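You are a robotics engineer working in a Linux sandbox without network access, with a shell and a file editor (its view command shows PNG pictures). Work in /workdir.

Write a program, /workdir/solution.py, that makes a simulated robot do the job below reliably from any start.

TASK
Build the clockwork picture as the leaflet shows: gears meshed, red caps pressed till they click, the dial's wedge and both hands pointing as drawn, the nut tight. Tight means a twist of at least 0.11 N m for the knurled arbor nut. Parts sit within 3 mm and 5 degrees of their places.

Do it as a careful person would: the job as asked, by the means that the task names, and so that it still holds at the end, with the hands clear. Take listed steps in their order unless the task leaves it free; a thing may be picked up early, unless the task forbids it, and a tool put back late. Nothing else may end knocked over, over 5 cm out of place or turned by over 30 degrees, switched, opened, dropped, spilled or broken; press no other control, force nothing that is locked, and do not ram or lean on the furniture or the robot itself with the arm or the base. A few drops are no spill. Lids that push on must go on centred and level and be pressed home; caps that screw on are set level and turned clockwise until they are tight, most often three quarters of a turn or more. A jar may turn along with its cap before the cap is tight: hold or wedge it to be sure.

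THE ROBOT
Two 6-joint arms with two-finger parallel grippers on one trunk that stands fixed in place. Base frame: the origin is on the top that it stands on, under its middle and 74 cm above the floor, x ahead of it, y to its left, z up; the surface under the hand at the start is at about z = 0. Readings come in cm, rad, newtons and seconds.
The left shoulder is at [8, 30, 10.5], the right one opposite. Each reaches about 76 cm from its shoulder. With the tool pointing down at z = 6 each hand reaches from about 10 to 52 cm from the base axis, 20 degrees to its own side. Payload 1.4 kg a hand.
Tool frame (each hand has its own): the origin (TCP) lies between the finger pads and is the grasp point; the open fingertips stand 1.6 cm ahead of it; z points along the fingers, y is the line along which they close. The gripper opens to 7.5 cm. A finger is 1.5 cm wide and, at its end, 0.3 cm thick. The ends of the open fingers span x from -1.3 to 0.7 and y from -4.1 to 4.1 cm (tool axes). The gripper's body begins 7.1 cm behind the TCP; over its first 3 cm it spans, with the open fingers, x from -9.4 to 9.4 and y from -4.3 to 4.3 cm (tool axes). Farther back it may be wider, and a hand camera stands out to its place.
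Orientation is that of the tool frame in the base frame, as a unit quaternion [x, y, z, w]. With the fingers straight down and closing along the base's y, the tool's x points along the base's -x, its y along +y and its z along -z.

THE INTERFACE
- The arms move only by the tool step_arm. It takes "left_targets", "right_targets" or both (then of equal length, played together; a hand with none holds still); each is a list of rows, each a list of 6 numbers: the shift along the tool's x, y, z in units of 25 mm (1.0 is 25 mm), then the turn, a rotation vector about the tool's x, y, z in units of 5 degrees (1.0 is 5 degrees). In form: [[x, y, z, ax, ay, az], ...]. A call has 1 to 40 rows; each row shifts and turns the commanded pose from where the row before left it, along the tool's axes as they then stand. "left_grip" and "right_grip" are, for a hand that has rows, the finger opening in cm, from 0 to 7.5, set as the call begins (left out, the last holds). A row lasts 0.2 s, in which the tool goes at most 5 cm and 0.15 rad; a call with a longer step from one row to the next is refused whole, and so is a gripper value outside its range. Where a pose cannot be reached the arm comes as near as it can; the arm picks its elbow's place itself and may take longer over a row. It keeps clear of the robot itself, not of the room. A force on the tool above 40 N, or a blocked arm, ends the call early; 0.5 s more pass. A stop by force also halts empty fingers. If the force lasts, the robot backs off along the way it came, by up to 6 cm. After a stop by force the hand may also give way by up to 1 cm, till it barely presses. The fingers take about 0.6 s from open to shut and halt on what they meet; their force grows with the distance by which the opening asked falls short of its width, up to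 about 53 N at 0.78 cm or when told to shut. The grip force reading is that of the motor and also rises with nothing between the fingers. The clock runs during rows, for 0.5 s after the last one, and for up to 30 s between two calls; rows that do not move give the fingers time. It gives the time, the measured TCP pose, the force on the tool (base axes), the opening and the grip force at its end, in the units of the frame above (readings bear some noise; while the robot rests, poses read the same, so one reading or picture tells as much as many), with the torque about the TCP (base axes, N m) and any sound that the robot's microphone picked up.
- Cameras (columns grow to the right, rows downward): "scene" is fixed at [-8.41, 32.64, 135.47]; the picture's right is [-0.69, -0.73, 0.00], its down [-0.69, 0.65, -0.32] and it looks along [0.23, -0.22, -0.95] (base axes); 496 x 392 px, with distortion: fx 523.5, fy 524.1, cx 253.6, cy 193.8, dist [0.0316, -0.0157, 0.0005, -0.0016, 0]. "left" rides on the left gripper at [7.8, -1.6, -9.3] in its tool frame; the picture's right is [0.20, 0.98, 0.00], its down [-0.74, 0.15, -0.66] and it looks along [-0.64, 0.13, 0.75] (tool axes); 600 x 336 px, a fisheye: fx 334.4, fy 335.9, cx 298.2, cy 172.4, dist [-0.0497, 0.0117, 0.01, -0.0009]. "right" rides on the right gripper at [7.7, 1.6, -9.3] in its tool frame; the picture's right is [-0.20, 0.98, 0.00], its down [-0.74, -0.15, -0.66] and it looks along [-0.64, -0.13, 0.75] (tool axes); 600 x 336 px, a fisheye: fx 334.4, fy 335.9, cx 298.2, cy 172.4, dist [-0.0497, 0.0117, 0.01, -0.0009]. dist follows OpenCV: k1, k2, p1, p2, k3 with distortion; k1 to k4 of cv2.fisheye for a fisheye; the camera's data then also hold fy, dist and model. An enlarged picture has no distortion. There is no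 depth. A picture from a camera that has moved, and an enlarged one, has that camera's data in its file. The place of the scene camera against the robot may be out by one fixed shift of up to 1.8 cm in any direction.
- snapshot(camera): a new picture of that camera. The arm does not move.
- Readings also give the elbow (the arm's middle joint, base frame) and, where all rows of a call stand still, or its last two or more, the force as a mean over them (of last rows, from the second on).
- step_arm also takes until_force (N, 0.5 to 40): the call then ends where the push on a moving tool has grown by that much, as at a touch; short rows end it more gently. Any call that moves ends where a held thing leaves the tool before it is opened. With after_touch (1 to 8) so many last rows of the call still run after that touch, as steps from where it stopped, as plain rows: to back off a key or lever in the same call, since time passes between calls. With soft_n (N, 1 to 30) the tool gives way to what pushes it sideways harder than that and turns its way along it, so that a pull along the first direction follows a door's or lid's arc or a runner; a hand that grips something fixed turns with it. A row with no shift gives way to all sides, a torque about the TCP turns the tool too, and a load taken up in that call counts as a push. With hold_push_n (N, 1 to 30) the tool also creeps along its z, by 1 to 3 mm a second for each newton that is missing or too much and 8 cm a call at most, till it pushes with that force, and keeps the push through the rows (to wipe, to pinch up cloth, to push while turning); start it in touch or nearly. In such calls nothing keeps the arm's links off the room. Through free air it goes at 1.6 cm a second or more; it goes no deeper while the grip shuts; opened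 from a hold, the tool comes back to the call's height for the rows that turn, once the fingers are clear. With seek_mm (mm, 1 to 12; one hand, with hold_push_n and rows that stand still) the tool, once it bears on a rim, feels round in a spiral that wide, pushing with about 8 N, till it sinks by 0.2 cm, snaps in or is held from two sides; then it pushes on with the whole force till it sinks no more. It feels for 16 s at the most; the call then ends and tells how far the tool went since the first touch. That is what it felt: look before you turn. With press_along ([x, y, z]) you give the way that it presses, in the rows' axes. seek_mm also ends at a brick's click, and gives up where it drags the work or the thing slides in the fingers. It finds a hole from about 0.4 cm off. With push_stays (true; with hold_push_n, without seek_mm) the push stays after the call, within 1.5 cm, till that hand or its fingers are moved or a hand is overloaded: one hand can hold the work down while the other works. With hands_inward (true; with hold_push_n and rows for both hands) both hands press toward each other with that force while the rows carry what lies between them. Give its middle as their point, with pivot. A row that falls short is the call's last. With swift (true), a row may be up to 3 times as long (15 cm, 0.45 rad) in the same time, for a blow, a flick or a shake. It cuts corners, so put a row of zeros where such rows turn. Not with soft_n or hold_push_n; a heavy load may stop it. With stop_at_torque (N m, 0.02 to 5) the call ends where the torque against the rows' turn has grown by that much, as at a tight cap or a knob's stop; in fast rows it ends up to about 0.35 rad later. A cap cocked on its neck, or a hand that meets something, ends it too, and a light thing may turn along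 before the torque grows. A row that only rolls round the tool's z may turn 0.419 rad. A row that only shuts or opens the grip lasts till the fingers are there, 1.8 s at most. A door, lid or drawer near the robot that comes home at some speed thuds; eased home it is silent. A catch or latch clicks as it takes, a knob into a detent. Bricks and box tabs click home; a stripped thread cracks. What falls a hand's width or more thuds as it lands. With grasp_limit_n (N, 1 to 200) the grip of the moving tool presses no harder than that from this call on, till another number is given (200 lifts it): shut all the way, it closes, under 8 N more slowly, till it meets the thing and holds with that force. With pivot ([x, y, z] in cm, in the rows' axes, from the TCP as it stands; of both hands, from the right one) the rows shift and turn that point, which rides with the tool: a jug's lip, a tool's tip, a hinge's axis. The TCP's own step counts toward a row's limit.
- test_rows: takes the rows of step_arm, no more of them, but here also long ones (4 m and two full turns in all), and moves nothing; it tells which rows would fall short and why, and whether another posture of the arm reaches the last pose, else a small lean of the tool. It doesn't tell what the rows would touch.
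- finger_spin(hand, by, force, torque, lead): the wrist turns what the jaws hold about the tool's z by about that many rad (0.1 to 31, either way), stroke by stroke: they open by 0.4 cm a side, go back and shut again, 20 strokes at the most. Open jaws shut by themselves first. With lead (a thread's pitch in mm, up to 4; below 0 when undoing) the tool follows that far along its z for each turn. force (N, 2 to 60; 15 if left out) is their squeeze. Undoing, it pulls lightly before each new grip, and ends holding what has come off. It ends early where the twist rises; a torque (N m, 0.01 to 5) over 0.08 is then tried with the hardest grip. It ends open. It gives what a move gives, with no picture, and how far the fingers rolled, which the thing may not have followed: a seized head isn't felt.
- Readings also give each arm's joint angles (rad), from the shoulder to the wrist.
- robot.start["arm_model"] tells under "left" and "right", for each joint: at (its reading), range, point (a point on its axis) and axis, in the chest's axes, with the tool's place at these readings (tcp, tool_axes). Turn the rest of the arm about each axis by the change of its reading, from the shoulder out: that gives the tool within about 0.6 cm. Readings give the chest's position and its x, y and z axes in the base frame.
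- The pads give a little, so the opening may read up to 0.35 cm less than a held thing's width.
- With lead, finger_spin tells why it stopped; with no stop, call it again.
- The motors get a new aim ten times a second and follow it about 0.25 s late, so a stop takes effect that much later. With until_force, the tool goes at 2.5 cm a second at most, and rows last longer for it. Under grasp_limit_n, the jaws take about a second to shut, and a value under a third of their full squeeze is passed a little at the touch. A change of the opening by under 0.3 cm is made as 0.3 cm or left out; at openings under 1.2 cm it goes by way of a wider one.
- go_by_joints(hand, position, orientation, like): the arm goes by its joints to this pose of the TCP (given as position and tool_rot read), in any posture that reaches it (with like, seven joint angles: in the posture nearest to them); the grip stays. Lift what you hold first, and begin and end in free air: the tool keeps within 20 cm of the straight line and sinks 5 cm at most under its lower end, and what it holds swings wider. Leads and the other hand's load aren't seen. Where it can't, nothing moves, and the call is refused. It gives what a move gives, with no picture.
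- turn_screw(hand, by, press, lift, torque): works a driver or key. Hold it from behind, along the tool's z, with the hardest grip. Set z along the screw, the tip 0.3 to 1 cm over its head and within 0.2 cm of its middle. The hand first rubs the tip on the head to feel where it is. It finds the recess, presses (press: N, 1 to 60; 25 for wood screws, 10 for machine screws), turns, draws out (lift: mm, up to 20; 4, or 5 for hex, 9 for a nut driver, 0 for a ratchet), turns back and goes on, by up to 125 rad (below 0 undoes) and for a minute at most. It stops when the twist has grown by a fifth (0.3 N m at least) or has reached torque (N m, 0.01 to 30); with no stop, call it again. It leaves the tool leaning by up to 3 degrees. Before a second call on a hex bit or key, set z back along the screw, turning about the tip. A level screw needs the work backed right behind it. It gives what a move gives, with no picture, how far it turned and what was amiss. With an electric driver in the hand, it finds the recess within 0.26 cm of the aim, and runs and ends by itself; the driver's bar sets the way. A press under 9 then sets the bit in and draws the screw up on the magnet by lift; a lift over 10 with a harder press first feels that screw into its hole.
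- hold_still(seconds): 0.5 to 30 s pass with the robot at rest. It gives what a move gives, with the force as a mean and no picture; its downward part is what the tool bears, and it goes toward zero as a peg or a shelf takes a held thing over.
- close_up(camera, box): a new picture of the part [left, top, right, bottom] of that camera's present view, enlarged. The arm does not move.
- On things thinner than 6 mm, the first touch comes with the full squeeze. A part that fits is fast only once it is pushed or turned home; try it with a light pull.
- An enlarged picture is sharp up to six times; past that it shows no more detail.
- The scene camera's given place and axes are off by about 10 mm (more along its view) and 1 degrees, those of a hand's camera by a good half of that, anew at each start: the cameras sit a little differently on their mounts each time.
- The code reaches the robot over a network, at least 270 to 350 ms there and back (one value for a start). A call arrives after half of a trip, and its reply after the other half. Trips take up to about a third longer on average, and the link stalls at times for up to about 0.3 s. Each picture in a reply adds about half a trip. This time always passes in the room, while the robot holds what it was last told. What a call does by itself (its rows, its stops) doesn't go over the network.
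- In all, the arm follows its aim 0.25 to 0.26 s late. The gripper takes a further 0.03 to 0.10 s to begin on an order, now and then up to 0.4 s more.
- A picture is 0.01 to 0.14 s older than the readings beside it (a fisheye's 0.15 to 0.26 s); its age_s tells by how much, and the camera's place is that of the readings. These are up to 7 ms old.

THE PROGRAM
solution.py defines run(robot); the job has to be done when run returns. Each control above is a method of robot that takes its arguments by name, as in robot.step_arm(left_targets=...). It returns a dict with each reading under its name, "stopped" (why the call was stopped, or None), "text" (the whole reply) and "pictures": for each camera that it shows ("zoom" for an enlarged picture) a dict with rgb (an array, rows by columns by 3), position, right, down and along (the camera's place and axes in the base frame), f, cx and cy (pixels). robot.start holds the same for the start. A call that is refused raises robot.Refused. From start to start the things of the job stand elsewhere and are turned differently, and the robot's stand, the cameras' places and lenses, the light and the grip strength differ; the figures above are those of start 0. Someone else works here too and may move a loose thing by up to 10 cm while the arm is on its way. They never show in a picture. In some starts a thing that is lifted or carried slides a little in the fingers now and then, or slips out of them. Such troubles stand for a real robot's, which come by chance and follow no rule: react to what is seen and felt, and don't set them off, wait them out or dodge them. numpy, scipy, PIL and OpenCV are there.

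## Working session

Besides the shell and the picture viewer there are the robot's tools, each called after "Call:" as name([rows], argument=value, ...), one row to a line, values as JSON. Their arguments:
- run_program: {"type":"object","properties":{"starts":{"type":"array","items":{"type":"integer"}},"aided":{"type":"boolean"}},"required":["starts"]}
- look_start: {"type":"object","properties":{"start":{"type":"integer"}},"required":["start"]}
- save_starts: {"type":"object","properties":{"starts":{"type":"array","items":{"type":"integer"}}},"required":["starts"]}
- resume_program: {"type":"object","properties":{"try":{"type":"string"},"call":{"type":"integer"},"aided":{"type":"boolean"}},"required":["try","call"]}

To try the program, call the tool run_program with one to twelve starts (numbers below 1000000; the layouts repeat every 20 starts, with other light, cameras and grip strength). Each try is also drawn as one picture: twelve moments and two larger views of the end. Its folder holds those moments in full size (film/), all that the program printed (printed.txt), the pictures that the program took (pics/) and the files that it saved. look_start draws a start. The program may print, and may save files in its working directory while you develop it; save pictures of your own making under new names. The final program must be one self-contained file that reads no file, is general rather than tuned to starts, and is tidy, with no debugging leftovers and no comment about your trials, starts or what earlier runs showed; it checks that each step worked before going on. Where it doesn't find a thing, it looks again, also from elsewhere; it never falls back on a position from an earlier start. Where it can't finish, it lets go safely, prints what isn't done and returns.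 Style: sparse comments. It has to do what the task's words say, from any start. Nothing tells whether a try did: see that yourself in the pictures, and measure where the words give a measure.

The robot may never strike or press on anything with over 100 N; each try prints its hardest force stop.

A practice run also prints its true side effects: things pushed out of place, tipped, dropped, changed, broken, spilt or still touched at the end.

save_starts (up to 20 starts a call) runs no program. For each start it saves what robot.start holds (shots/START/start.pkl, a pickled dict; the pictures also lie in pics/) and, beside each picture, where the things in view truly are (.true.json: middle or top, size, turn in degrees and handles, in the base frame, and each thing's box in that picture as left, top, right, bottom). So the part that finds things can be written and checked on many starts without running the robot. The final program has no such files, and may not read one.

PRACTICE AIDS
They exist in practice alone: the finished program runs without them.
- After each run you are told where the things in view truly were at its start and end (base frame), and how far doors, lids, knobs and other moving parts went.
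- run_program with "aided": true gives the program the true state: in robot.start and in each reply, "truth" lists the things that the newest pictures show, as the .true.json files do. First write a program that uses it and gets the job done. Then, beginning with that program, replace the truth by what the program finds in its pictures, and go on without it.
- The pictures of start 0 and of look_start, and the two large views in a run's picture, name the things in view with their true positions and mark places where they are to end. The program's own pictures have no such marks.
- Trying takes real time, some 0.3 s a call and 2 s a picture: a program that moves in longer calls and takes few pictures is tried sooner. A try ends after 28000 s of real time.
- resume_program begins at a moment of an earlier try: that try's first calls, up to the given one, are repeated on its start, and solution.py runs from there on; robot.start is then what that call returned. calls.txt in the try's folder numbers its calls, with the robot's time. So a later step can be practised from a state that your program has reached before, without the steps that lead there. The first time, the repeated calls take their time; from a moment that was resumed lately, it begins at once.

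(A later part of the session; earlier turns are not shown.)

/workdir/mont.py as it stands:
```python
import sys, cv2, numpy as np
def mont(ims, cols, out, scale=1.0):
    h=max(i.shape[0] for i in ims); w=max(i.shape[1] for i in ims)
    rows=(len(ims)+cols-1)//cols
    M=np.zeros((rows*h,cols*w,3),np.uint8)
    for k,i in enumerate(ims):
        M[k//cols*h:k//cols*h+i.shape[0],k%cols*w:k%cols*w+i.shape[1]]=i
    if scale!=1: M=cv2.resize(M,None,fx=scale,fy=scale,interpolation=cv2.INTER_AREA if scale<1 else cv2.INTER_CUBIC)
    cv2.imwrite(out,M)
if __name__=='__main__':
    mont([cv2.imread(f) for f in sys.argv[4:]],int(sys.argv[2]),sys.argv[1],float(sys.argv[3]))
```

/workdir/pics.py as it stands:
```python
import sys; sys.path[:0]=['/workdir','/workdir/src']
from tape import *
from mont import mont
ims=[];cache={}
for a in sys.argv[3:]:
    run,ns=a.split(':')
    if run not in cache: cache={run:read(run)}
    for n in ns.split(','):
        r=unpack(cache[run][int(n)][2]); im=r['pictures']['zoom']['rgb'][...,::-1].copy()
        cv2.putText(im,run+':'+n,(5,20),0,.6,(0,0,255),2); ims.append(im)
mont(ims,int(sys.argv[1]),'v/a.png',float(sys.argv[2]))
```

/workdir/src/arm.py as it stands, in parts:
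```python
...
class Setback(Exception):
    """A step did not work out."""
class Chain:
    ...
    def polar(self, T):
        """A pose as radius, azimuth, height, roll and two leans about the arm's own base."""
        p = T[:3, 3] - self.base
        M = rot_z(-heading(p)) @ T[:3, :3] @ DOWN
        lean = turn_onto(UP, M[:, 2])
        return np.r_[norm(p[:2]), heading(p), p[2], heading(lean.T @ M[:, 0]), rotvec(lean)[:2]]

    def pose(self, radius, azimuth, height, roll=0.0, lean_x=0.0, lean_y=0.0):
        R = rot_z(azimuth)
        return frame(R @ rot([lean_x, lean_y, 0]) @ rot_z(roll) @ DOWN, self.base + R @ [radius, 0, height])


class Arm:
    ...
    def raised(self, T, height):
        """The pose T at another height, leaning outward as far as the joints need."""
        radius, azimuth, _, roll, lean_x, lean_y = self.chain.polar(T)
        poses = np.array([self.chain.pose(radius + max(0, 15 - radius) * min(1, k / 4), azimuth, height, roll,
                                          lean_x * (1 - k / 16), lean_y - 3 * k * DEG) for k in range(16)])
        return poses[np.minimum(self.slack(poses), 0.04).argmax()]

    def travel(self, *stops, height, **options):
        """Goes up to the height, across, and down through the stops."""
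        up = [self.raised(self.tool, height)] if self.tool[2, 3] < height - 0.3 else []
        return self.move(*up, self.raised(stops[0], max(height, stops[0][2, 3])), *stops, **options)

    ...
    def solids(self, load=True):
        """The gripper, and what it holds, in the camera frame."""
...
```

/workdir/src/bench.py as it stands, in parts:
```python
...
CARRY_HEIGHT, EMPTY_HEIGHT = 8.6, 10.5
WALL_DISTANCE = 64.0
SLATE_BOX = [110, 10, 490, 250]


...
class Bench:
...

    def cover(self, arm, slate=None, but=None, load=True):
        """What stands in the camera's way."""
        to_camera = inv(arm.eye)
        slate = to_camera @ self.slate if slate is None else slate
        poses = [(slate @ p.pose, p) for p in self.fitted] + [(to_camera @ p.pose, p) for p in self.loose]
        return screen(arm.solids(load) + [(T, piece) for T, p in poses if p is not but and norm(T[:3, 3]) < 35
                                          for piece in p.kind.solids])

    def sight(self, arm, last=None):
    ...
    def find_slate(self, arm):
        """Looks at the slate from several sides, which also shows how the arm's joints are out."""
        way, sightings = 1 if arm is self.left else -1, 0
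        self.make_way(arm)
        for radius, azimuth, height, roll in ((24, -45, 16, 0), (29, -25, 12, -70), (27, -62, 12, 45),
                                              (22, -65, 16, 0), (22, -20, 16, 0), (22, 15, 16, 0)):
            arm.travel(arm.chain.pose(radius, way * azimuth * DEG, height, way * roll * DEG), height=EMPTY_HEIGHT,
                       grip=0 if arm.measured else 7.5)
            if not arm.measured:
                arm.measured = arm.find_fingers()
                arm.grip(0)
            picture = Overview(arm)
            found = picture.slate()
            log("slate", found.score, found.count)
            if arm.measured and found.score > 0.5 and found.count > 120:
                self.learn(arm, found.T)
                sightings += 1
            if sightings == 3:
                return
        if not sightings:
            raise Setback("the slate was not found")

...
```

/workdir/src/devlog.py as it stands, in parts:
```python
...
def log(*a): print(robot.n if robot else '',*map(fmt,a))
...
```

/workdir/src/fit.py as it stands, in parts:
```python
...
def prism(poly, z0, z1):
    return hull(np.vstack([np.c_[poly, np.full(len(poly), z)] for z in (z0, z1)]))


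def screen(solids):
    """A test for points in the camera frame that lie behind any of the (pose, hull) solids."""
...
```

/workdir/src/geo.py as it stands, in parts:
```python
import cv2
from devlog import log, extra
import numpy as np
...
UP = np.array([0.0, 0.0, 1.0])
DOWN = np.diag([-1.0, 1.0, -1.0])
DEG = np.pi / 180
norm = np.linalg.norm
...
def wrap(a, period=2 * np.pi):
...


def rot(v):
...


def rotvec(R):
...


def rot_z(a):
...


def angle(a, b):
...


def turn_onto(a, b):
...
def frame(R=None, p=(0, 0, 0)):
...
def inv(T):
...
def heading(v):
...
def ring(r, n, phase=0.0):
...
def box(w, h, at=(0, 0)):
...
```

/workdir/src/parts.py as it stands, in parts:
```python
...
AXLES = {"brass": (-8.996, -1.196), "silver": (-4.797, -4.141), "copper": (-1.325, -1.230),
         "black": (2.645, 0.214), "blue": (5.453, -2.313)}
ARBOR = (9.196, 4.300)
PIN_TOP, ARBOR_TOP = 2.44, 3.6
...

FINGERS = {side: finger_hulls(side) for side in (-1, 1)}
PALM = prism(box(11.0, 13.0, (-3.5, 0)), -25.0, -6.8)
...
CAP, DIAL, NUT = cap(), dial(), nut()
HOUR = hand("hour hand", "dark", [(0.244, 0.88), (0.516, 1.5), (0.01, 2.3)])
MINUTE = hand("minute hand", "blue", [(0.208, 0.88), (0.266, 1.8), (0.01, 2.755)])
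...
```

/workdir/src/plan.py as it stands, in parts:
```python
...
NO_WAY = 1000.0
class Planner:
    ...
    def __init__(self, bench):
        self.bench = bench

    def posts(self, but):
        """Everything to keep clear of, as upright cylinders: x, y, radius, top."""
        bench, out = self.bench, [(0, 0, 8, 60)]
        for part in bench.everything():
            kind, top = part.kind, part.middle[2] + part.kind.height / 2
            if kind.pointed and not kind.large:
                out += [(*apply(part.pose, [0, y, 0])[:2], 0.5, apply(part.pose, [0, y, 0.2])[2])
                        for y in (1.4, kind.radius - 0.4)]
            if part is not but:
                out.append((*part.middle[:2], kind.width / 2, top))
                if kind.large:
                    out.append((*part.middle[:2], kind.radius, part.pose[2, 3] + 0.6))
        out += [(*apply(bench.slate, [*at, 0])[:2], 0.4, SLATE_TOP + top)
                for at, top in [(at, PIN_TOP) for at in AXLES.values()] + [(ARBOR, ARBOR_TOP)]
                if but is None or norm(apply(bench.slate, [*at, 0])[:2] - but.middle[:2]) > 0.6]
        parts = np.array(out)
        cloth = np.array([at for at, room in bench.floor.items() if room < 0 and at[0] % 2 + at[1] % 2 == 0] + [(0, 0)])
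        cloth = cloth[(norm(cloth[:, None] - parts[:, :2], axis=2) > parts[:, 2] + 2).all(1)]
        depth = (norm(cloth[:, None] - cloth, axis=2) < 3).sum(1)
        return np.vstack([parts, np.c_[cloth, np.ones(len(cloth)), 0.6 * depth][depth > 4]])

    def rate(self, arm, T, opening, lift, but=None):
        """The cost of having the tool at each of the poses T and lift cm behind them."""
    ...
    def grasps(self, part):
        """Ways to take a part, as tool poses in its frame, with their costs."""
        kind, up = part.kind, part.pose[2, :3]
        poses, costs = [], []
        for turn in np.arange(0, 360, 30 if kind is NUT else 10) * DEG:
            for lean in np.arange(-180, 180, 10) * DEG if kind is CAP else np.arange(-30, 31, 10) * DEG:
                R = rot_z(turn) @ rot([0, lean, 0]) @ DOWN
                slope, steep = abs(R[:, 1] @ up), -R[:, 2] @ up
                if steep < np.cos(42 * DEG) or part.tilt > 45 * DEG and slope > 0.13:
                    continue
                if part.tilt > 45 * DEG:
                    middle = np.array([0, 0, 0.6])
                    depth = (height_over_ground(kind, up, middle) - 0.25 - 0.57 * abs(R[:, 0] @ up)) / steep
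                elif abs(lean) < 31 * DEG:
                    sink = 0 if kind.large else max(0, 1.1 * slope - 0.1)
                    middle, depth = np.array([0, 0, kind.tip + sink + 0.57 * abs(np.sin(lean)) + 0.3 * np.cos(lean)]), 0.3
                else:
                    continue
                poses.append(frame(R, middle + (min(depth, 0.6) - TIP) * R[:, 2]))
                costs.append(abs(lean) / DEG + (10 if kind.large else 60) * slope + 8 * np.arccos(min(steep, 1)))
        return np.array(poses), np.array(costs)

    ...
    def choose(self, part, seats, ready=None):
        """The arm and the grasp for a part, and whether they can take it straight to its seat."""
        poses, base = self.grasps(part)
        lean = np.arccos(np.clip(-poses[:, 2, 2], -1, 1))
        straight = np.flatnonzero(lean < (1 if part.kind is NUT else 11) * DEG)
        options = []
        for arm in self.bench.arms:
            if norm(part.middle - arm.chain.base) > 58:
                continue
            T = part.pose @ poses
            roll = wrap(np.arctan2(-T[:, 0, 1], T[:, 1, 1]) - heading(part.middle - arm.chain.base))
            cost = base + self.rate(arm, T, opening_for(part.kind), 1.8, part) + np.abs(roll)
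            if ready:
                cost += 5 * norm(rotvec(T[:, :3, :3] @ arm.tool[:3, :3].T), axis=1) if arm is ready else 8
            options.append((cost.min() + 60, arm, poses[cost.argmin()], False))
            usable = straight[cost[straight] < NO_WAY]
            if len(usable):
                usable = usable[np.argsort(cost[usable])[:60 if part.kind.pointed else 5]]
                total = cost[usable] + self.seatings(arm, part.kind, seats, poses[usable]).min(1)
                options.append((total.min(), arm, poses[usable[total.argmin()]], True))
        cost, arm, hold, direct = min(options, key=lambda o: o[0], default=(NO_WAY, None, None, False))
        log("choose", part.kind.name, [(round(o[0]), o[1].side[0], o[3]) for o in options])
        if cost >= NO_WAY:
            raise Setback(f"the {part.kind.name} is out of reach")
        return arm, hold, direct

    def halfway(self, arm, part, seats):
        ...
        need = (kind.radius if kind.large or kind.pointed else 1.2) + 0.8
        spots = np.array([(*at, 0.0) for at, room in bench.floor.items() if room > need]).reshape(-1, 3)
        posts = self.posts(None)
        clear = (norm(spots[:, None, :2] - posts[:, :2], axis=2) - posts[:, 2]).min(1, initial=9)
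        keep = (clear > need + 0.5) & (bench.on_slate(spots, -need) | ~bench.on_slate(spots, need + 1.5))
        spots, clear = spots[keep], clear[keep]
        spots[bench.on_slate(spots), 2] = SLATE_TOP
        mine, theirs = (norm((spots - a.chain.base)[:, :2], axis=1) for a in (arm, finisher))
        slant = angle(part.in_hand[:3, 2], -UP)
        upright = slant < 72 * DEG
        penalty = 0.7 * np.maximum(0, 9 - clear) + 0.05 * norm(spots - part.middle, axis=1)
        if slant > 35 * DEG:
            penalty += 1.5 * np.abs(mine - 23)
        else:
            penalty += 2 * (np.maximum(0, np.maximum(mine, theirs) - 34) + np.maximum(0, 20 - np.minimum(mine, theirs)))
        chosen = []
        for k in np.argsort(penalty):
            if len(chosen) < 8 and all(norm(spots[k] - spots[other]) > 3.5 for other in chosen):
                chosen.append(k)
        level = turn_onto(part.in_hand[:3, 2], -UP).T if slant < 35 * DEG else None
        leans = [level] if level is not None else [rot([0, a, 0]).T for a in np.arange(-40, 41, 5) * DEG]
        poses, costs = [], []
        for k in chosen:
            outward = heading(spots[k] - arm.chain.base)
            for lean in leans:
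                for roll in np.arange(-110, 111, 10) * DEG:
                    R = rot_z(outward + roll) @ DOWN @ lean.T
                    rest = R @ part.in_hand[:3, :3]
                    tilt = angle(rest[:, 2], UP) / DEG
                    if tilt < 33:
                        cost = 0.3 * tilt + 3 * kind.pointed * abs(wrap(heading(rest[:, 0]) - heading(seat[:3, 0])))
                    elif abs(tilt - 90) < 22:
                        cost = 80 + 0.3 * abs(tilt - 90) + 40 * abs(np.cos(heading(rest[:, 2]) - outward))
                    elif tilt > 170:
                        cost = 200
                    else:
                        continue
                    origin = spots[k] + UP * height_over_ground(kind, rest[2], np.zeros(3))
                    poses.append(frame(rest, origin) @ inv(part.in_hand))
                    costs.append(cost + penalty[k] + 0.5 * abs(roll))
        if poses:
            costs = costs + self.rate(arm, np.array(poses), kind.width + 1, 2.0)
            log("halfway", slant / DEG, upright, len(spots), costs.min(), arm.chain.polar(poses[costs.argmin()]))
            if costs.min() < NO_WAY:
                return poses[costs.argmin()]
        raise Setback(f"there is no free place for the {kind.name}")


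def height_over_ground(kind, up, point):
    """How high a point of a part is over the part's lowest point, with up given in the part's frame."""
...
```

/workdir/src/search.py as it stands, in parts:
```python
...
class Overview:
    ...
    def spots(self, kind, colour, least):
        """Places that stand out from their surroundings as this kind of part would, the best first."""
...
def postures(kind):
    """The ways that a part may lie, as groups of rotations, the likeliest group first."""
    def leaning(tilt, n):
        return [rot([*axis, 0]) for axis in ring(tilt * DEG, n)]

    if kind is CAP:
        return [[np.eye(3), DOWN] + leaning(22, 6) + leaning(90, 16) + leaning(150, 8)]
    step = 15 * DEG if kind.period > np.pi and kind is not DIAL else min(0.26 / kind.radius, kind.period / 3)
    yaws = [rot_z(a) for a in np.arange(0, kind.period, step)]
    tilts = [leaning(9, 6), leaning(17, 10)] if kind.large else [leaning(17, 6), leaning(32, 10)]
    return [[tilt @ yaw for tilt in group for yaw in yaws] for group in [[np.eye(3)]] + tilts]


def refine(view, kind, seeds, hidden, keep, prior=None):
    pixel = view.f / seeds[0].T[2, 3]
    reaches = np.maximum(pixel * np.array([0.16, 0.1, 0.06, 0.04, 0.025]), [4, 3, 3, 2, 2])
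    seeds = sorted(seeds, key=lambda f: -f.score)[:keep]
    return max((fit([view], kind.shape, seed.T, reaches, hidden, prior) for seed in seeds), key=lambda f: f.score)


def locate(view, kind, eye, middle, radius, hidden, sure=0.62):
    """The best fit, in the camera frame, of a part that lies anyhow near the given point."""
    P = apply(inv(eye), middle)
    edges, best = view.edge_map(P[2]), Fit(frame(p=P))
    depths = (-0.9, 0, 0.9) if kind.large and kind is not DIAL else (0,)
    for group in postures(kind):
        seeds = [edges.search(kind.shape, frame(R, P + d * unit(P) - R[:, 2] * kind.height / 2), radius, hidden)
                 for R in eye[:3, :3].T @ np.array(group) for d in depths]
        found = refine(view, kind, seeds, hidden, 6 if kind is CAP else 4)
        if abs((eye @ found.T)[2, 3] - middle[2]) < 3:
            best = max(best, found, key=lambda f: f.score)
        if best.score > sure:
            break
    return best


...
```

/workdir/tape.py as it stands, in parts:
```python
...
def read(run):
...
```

View /workdir/v/a.png

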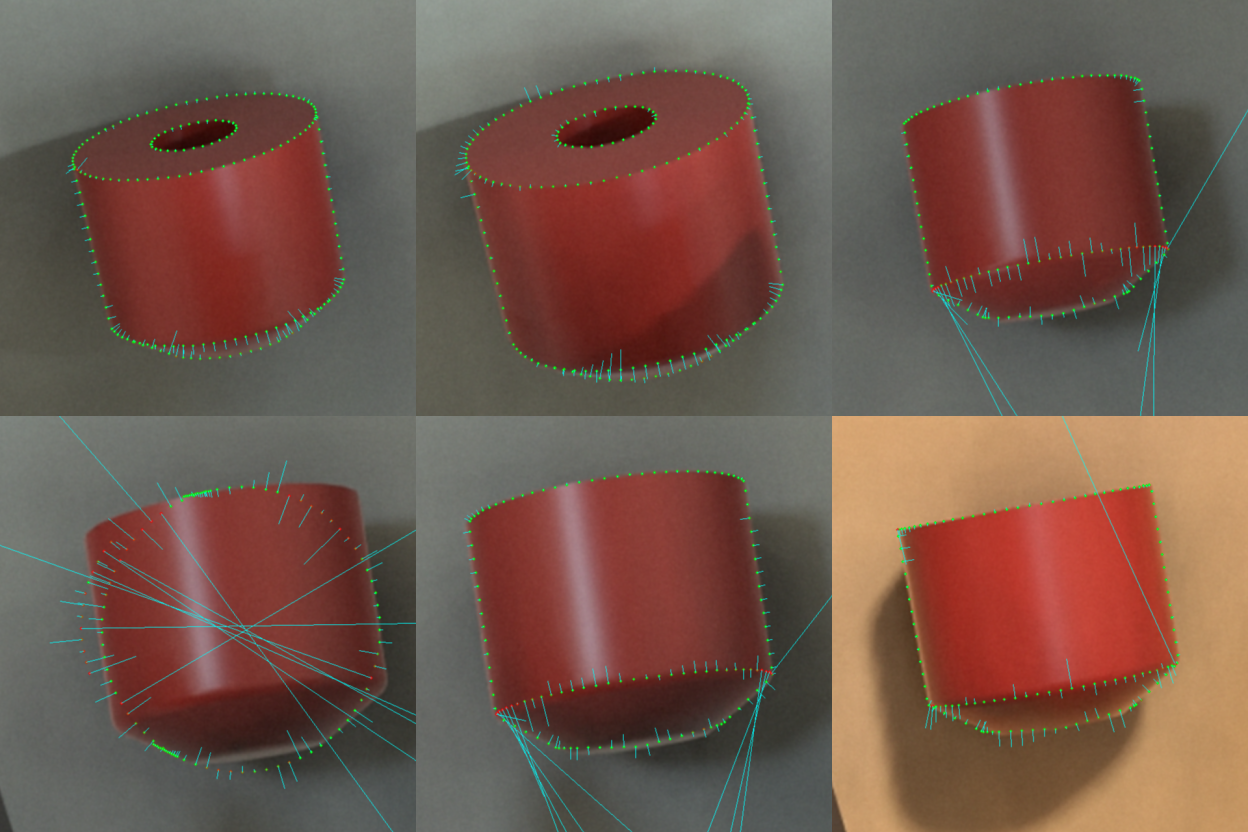

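```bash
cd /workdir && grep -B16 -A6 -m1 'not seen' runs/012_start3012/log.txt | grep -v learn| cut -c1-170; awk '/===== nut/{f=1} f' runs/012_start3000/log.txt | tail -42 | cut -c1-330
```

```text
88    step right 5 [37.76 -2.88 7.49] F [2.40 0.00 0.10] 1.65   t=148
89 sight 0.86 359.17 0.19
90 load hour hand 0.62 74.00 [-0.09 -0.01 1.73] d [0.01 0.00 -0.01] [-0.45 0.04 0.00] axis [-1.07 0.70]
90 off [0.04 0.04 3.23] [-0.89 0.05 0.34]
90 off [0.04 0.04 3.23] [-0.89 0.05 0.34]
91    step right 16 [37.84 -2.81 4.42] F [-0.30 -0.30 1.50] 1.65   t=154
91 off [-0.02 0.03 0.16] [0.19 -0.13 0.02]
92 sight 0.85 280.57 0.04
93 load hour hand 0.46 55.48 [-0.07 0.00 1.69] d [0.03 0.01 -0.04] [-0.43 0.55 -0.39] axis [-1.61 0.28]
93 off [-0.03 0.01 0.23] [-0.59 0.16 0.37]
93 PECK hour hand 0 [-0.03 0.01 0.23] [-0.03 0.03 0.00] 
93 off [-0.03 0.01 0.23] [-0.59 0.16 0.37]
94    step right 7 [37.80 -2.78 4.12] F [1.80 -0.50 5.60] 1.65   t=157
94 off [0.01 0.01 -0.07] [0.09 0.19 0.11]
95 sight 0.85 274.99 0.06
96 load hour hand 0.44 52.78 [-0.03 0.01 1.65] d [0.04 0.01 -0.04] [-0.44 0.34 -0.24] axis [-1.95 -0.15]
96 SETBACK the hour hand is not seen in the fingers
96 halfway 1.64 True 597 2.12 [20.56 0.83 1.69 -1.93 -0.03 0.01]
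97    step right 12 [20.29 -14.75 8.36] F [-0.03 0.50 0.24] 1.65   t=162
98 halfway 1.64 True 586 1.60 [20.65 0.89 1.69 -1.93 -0.03 0.01]
99 load hour hand 0.69 81.66 [-0.08 -0.01 1.71] d [-0.02 -0.01 0.02] [-0.28 -0.77 0.55] axis [-0.85 -0.01]
100    step right 5 [18.74 -13.99 2.85] F [-0.90 -0.70 -0.10] 1.65   t=166
101    step right 9 [18.78 -13.90 1.63] F [-0.10 -0.10 1.60] 1.65 stopped in row 9 (right hand): touch  t=168
137 sight 0.88 556.88 0.13
137 learn right [0.06 -0.12 -0.01] [0.10 0.02 -0.13] -> [0.04 -0.09 -0.01] [0.08 0.02 -0.10] [-1.29 -0.10 0.72 2.07 -0.80 -2.58] [28.71 0.04] -88.80
138 load nut 0.81 93.15 [0.06 -0.01 2.29] d [-0.00 -0.00 0.00] [0.01 -0.03 0.04] axis [0.17 0.70]
138 off [-0.02 -0.14 2.48] [-0.21 0.15 -0.09]
139    step right 5 [33.27 -8.99 7.78] F [-1.90 -2.00 -0.90] 2.37   t=237
140 sight 0.89 493.58 0.05
141 load nut 0.78 89.68 [0.06 -0.01 2.29] d [0.00 0.00 -0.00] [0.00 0.04 -0.03] axis [0.13 0.70]
141 off [0.05 0.01 1.23] [0.24 -0.08 -0.06]
141 off [0.05 0.01 1.23] [0.24 -0.08 -0.06]
142    step right 6 [33.25 -9.05 6.99] F [0.70 1.60 4.30] 2.37   t=240
143 sight 0.88 478.05 0.10
144 load nut 0.81 93.63 [0.07 -0.01 2.29] d [0.01 -0.00 0.00] [0.25 0.38 -0.05] axis [-0.25 0.95]
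144 off [-0.02 -0.03 0.48] [-0.17 -0.04 -0.04]
145    step right 6 [33.26 -9.06 6.98] F [1.71 1.70 5.44] 2.37   t=244
146 sight 0.89 479.80 0.01
147 load nut 0.81 96.23 [0.07 -0.01 2.29] d [-0.00 0.00 0.00] [-0.07 -0.02 0.06] axis [-0.23 0.88]
147 off [-0.02 -0.03 0.47] [-0.10 0.01 -0.09]
148 spin [33.29 -9.01 6.56] [-0.10 -0.12 -0.97] 3.80 None fingers rolled: 12.008 | strokes: 6 t=300
149 sight 0.79 483.04 0.08
149 off [0.03 0.02 -0.05] [-0.33 -0.08 32.96]
150 nut 0.85 [0.12 0.03 1.91]
150 off [-0.00 -0.04 0.32] [-0.16 -0.02 36.38]
151 spin [33.31 -8.86 6.13] [-0.77 -0.85 -0.82] 3.76 None fingers rolled: 12.008 | strokes: 6 t=356
152 sight 0.90 638.05 0.01
152 off [0.02 0.11 -0.09] [0.11 -0.14 69.92]
153 nut 0.85 [0.24 0.12 1.64]
153 off [0.02 -0.03 0.18] [-0.07 -0.01 28.94]
154 spin [32.95 -8.92 5.71] [0.55 0.43 0.05] 3.55 None fingers rolled: 12.008 | strokes: 5 t=403
155 sight 0.92 388.23 0.13
155 off [-0.47 0.11 -0.19] [-0.42 -0.31 -118.84]
156 nut 0.81 [-0.22 0.19 1.43]
156 off [-0.03 0.01 0.02] [0.07 -0.05 61.28]
157 spin [33.43 -8.97 5.62] [-1.43 -1.31 -0.38] 3.53 the twist at the wrist rose to the torque asked for fingers rolled: 2.618 | strokes: 3 | stopped: the twist at the wrist rose to the torque asked for t=431
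158 sight 0.88 345.56 0.12
158 off [0.15 0.45 -0.04] [-0.09 -1.00 132.05]
159 nut 0.81 [0.26 0.01 1.40]
159 off [-0.02 -0.03 -0.01] [-0.15 -0.01 27.20]
160    step right 4 [33.44 -8.97 5.63] F [-1.38 -0.70 -0.28] 3.53   t=434
161    step right 5 [33.32 -8.92 7.96] F [-0.60 0.30 -0.30] 3.53   t=436
162 sight 0.88 406.19 0.13
163 inspect nut 0.80 119.32 [-0.03 -0.03 0.00] [-0.10 -0.12 -2.89]
164    step right 15 [26.26 -36.45 13.20] F [0.93 -0.75 0.47] 3.53   t=441
```

```bash
cd /workdir && grep -h 'load hour\|inspect hour\|look hour' runs/012_start30*/log.txt | cut -c1-60 | awk '{printf "%s %s %s %s; ",$1,$2,$5,$6}'; python pics.py 4 0.5 012_start3012:90,93,96,99
```

```text
63 look 0.77 161.81; 65 look 0.65 145.03; 69 load 0.72 118.83; 72 load 0.77 128.49; 75 load 0.77 128.27; 78 load 0.77 128.88; 81 load 0.51 85.60; 85 inspect 0.56 100.61; 57 look 0.70 156.97; 59 look 0.70 158.56; 63 load 0.71 119.29; 66 load 0.70 117.38; 69 load 0.70 118.20; 72 load 0.53 89.25; 75 load 0.56 94.26; 79 inspect 0.45 76.54; 75 look 0.77 152.20; 77 look 0.63 121.22; 81 load 0.68 81.47; 84 load 0.61 74.96; 87 load 0.62 74.03; 90 load 0.62 74.00; 93 load 0.46 55.48; 96 load 0.44 52.78; 99 load 0.69 81.66; 105 look 0.59 131.18; 107 look 0.63 133.83; 111 load 0.63 105.77; 114 load 0.67 112.02; 117 load 0.70 118.16; 120 load 0.68 115.15; 123 load 0.46 78.25; 127 inspect 0.46 78.96; 66 look 0.71 160.29; 68 look 0.70 156.53; 72 load 0.75 126.99; 75 load 0.75 126.51; 78 load 0.76 127.87; 81 load 0.75 127.12; 84 load 0.58 98.20; 88 inspect 0.52 93.51; 
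```

View /workdir/v/a.png

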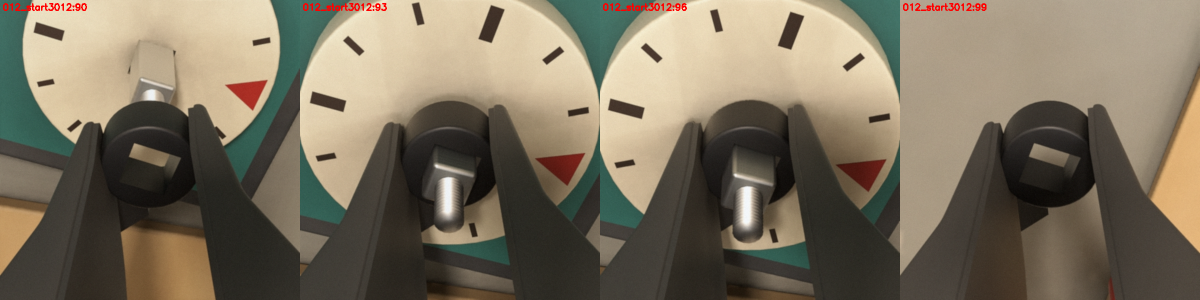

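```bash
cd /workdir && cp -r src src_v12 && python - <<'E'
import re
def sub(f,a,b,n=1):
    s=open('src/'+f).read(); assert a in s,(f,a); open('src/'+f,'w').write(s.replace(a,b,n))
# cap scoring and seeds
sub('search.py','leaning(90, 16) + leaning(150, 8)]','leaning(90, 36) + leaning(150, 12)]')
sub('search.py','''    reaches = np.maximum(pixel * np.array([0.16, 0.1, 0.06, 0.04, 0.025]), [4, 3, 3, 2, 2])
''','''    reaches = np.maximum(pixel * np.array([0.16, 0.1, 0.06, 0.04, 0.04 if kind is CAP else 0.025]), [4, 3, 3, 2, 2])
''')
sub('search.py','6 if kind is CAP else 4)','12 if kind is CAP else 4)')
# posts as occluders
sub('parts.py','''FINGERS = {side''','''POSTS = [prism(box(0.8, 0.8, ARBOR), 0, 2.5), prism(ring(0.25, 8) + ARBOR, 2.5, ARBOR_TOP)]
POSTS += [prism(ring(0.25, 8) + at, 0, PIN_TOP) for at in AXLES.values()]
FINGERS = {side''')
sub('bench.py','''    def cover(self, arm, slate=None, but=None, load=True):
        """What stands in the camera's way."""
        to_camera = inv(arm.eye)
        slate = to_camera @ self.slate if slate is None else slate
        poses = [(slate @ p.pose, p) for p in self.fitted] + [(to_camera @ p.pose, p) for p in self.loose]
        return screen(arm.solids(load) + [(T, piece) for T, p in poses if p is not but and norm(T[:3, 3]) < 35
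                                          for piece in p.kind.solids])
''','''    def cover(self, arm, slate):
        """What hides the slate, which is given in the camera frame."""
        poses = [(slate @ p.pose, p) for p in self.fitted] + [(inv(arm.eye) @ p.pose, p) for p in self.loose]
        return screen(arm.solids() + [(T, piece) for T, p in poses if norm(T[:3, 3]) < 35 for piece in p.kind.solids])

    def cover_of(self, arm, part, slate=None):
        """What hides a part: the gripper, and on the slate the posts and the parts above it."""
        if slate is None:
            return screen(arm.solids(False))
        T, level = inv(arm.eye) @ slate, (inv(slate) @ part.pose)[2, 3]
        above = [(T @ p.pose, piece) for p in self.fitted if p.pose[2, 3] > level + 0.4 for piece in p.kind.solids]
        return screen(arm.solids(False) + above + [(T, piece) for piece in POSTS if part.kind is not CAP])
''')
sub('bench.py','''        for radius, azimuth, height, roll in ((24, -45, 16, 0), (29, -25, 12, -70), (27, -62, 12, 45),
                                              (22, -65, 16, 0), (22, -20, 16, 0), (22, 15, 16, 0)):
            arm.travel(arm.chain.pose(radius, way * azimuth * DEG, height, way * roll * DEG), height=EMPTY_HEIGHT,
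                       grip=0 if arm.measured else 7.5)
''','''        for short, azimuth, height, roll in ((14, 7, 16, 0), (9, 27, 12, -70), (11, -10, 12, 45),
                                             (16, -13, 16, 0), (16, 32, 16, 0), (16, 67, 16, 0)):
            aim = (AHEAD if self.slate is None else self.slate[:3, 3]) - arm.chain.base
            T = arm.chain.pose(np.clip(norm(aim[:2]) - short, 20, 36), heading(aim) + way * azimuth * DEG, height,
                               way * roll * DEG)
            arm.travel(arm.raised(T, height), height=EMPTY_HEIGHT, grip=0 if arm.measured else 7.5)
''')
sub('bench.py','''WALL_DISTANCE = 64.0
''','''WALL_DISTANCE = 64.0
AHEAD = np.array([29.0, 0.0, 0.0])
''')
# planner
sub('plan.py','''        bench, out = self.bench, [(0, 0, 8, 60)]
''','''        bench, out = self.bench, [(0, 0, 8, 60)]
        for x, y, _ in (arm.chain.base for arm in bench.arms):
            out += [(x, y, 7, 15), (x, y - 7, 4.2, 2), (x, y + 7, 4.2, 2)]
''')
sub('plan.py','''                costs.append(abs(lean) / DEG + (10 if kind.large else 60) * slope + 8 * np.arccos(min(steep, 1)))
''','''                blade = (4 * (1 - R[1, 0]) + 6 * R[1, 1] ** 2) * (kind in (HOUR, MINUTE))
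                costs.append(abs(lean) / DEG + (10 if kind.large else 60) * slope + 8 * np.arccos(min(steep, 1)) + blade)
''')
sub('plan.py','''            if ready:
''','''            for tried in self.failed:
                if norm(tried[:3, 3] - part.middle) < 4:
                    cost += 30 * np.exp(-(norm(rotvec(T[:, :3, :3] @ tried[:3, :3].T), axis=1) / 0.4) ** 2)
            if ready:
''')
sub('plan.py','''        self.bench = bench
''','''        self.bench, self.failed = bench, []
''')
s=open('src/plan.py').read()
a=s.index("        slant = angle(part.in_hand[:3, 2], -UP)"); b=s.index("        raise Setback(f\"there is no free place")
s=s[:a]+'''        slant = angle(part.in_hand[:3, 2], -UP)
        penalty = 0.7 * np.maximum(0, 9 - clear) + 0.05 * norm(spots - part.middle, axis=1)
        penalty += np.maximum(0, bench.wall + 22 - spots[:, 1])
        if slant > 35 * DEG:
            penalty += 1.5 * np.abs(mine - 23)
            leans = [rot([0, a, 0]) for a in np.arange(-40, 41, 5) * DEG]
        else:
            penalty += 2 * (np.maximum(0, np.maximum(mine, theirs) - 34) + np.maximum(0, 20 - np.minimum(mine, theirs)))
            leans = [turn_onto(part.in_hand[:3, 2], -UP)]
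        chosen = []
        for k in np.argsort(penalty):
            if len(chosen) < 10 and all(norm(spots[k] - spots[other]) > 3.5 for other in chosen):
                chosen.append(k)
        poses, next_poses, costs = [], [], []
        for k, lean, roll in itertools.product(chosen, leans, np.arange(-110, 111, 10) * DEG):
            level = rot_z(heading(spots[k] - arm.chain.base) + roll) @ DOWN
            rest = level @ lean @ part.in_hand[:3, :3]
            tilt, again = angle(rest[:, 2], UP) / DEG, level
            if tilt < 33:
                cost = 0.3 * tilt + 3 * kind.pointed * abs(wrap(heading(rest[:, 0]) - heading(seat[:3, 0])))
            elif abs(tilt - 90) < 24:
                cost = 80 + 0.3 * abs(tilt - 90)
                again = level @ rot([0, -32 * DEG * np.sign(rest[:, 2] @ level[:, 0]), 0])
            elif tilt > 170:
                cost = 200
            else:
                continue
            origin = spots[k] + UP * height_over_ground(kind, rest[2], np.zeros(3))
            poses.append(frame(rest, origin) @ inv(part.in_hand))
            next_poses.append(frame(again, spots[k] + UP * 0.8 - again[:, 2] * 1.2))
            costs.append(cost + penalty[k] + 0.5 * abs(roll))
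        if poses:
            costs = costs + self.rate(arm, np.array(poses), kind.width + 1, 2.0)
            if slant > 35 * DEG:
                costs += np.minimum(self.rate(arm, np.array(next_poses), kind.width + 1.2, 4.0), 100)
            log("halfway", slant / DEG, len(spots), costs.min(), arm.chain.polar(poses[costs.argmin()]))
            if costs.min() < NO_WAY:
                return poses[costs.argmin()]
'''+s[b:]
open('src/plan.py','w').write(s)
sub('geo.py','import cv2\n','import itertools\n\nimport cv2\n')
E
python - <<'E'
import sys; sys.path[:0]=['/workdir','/workdir/src']
from geo import *
level=DOWN
for s in (1,-1):
    a=s*level[:,0]
    again=level@rot([0,-32*DEG*s,0]); print(a, -again[:,2])
E
```

```text
[-1.  0.  0.] [-0.52991926 -0.          0.8480481 ]
[ 1. -0. -0.] [ 0.52991926 -0.          0.8480481 ]
```

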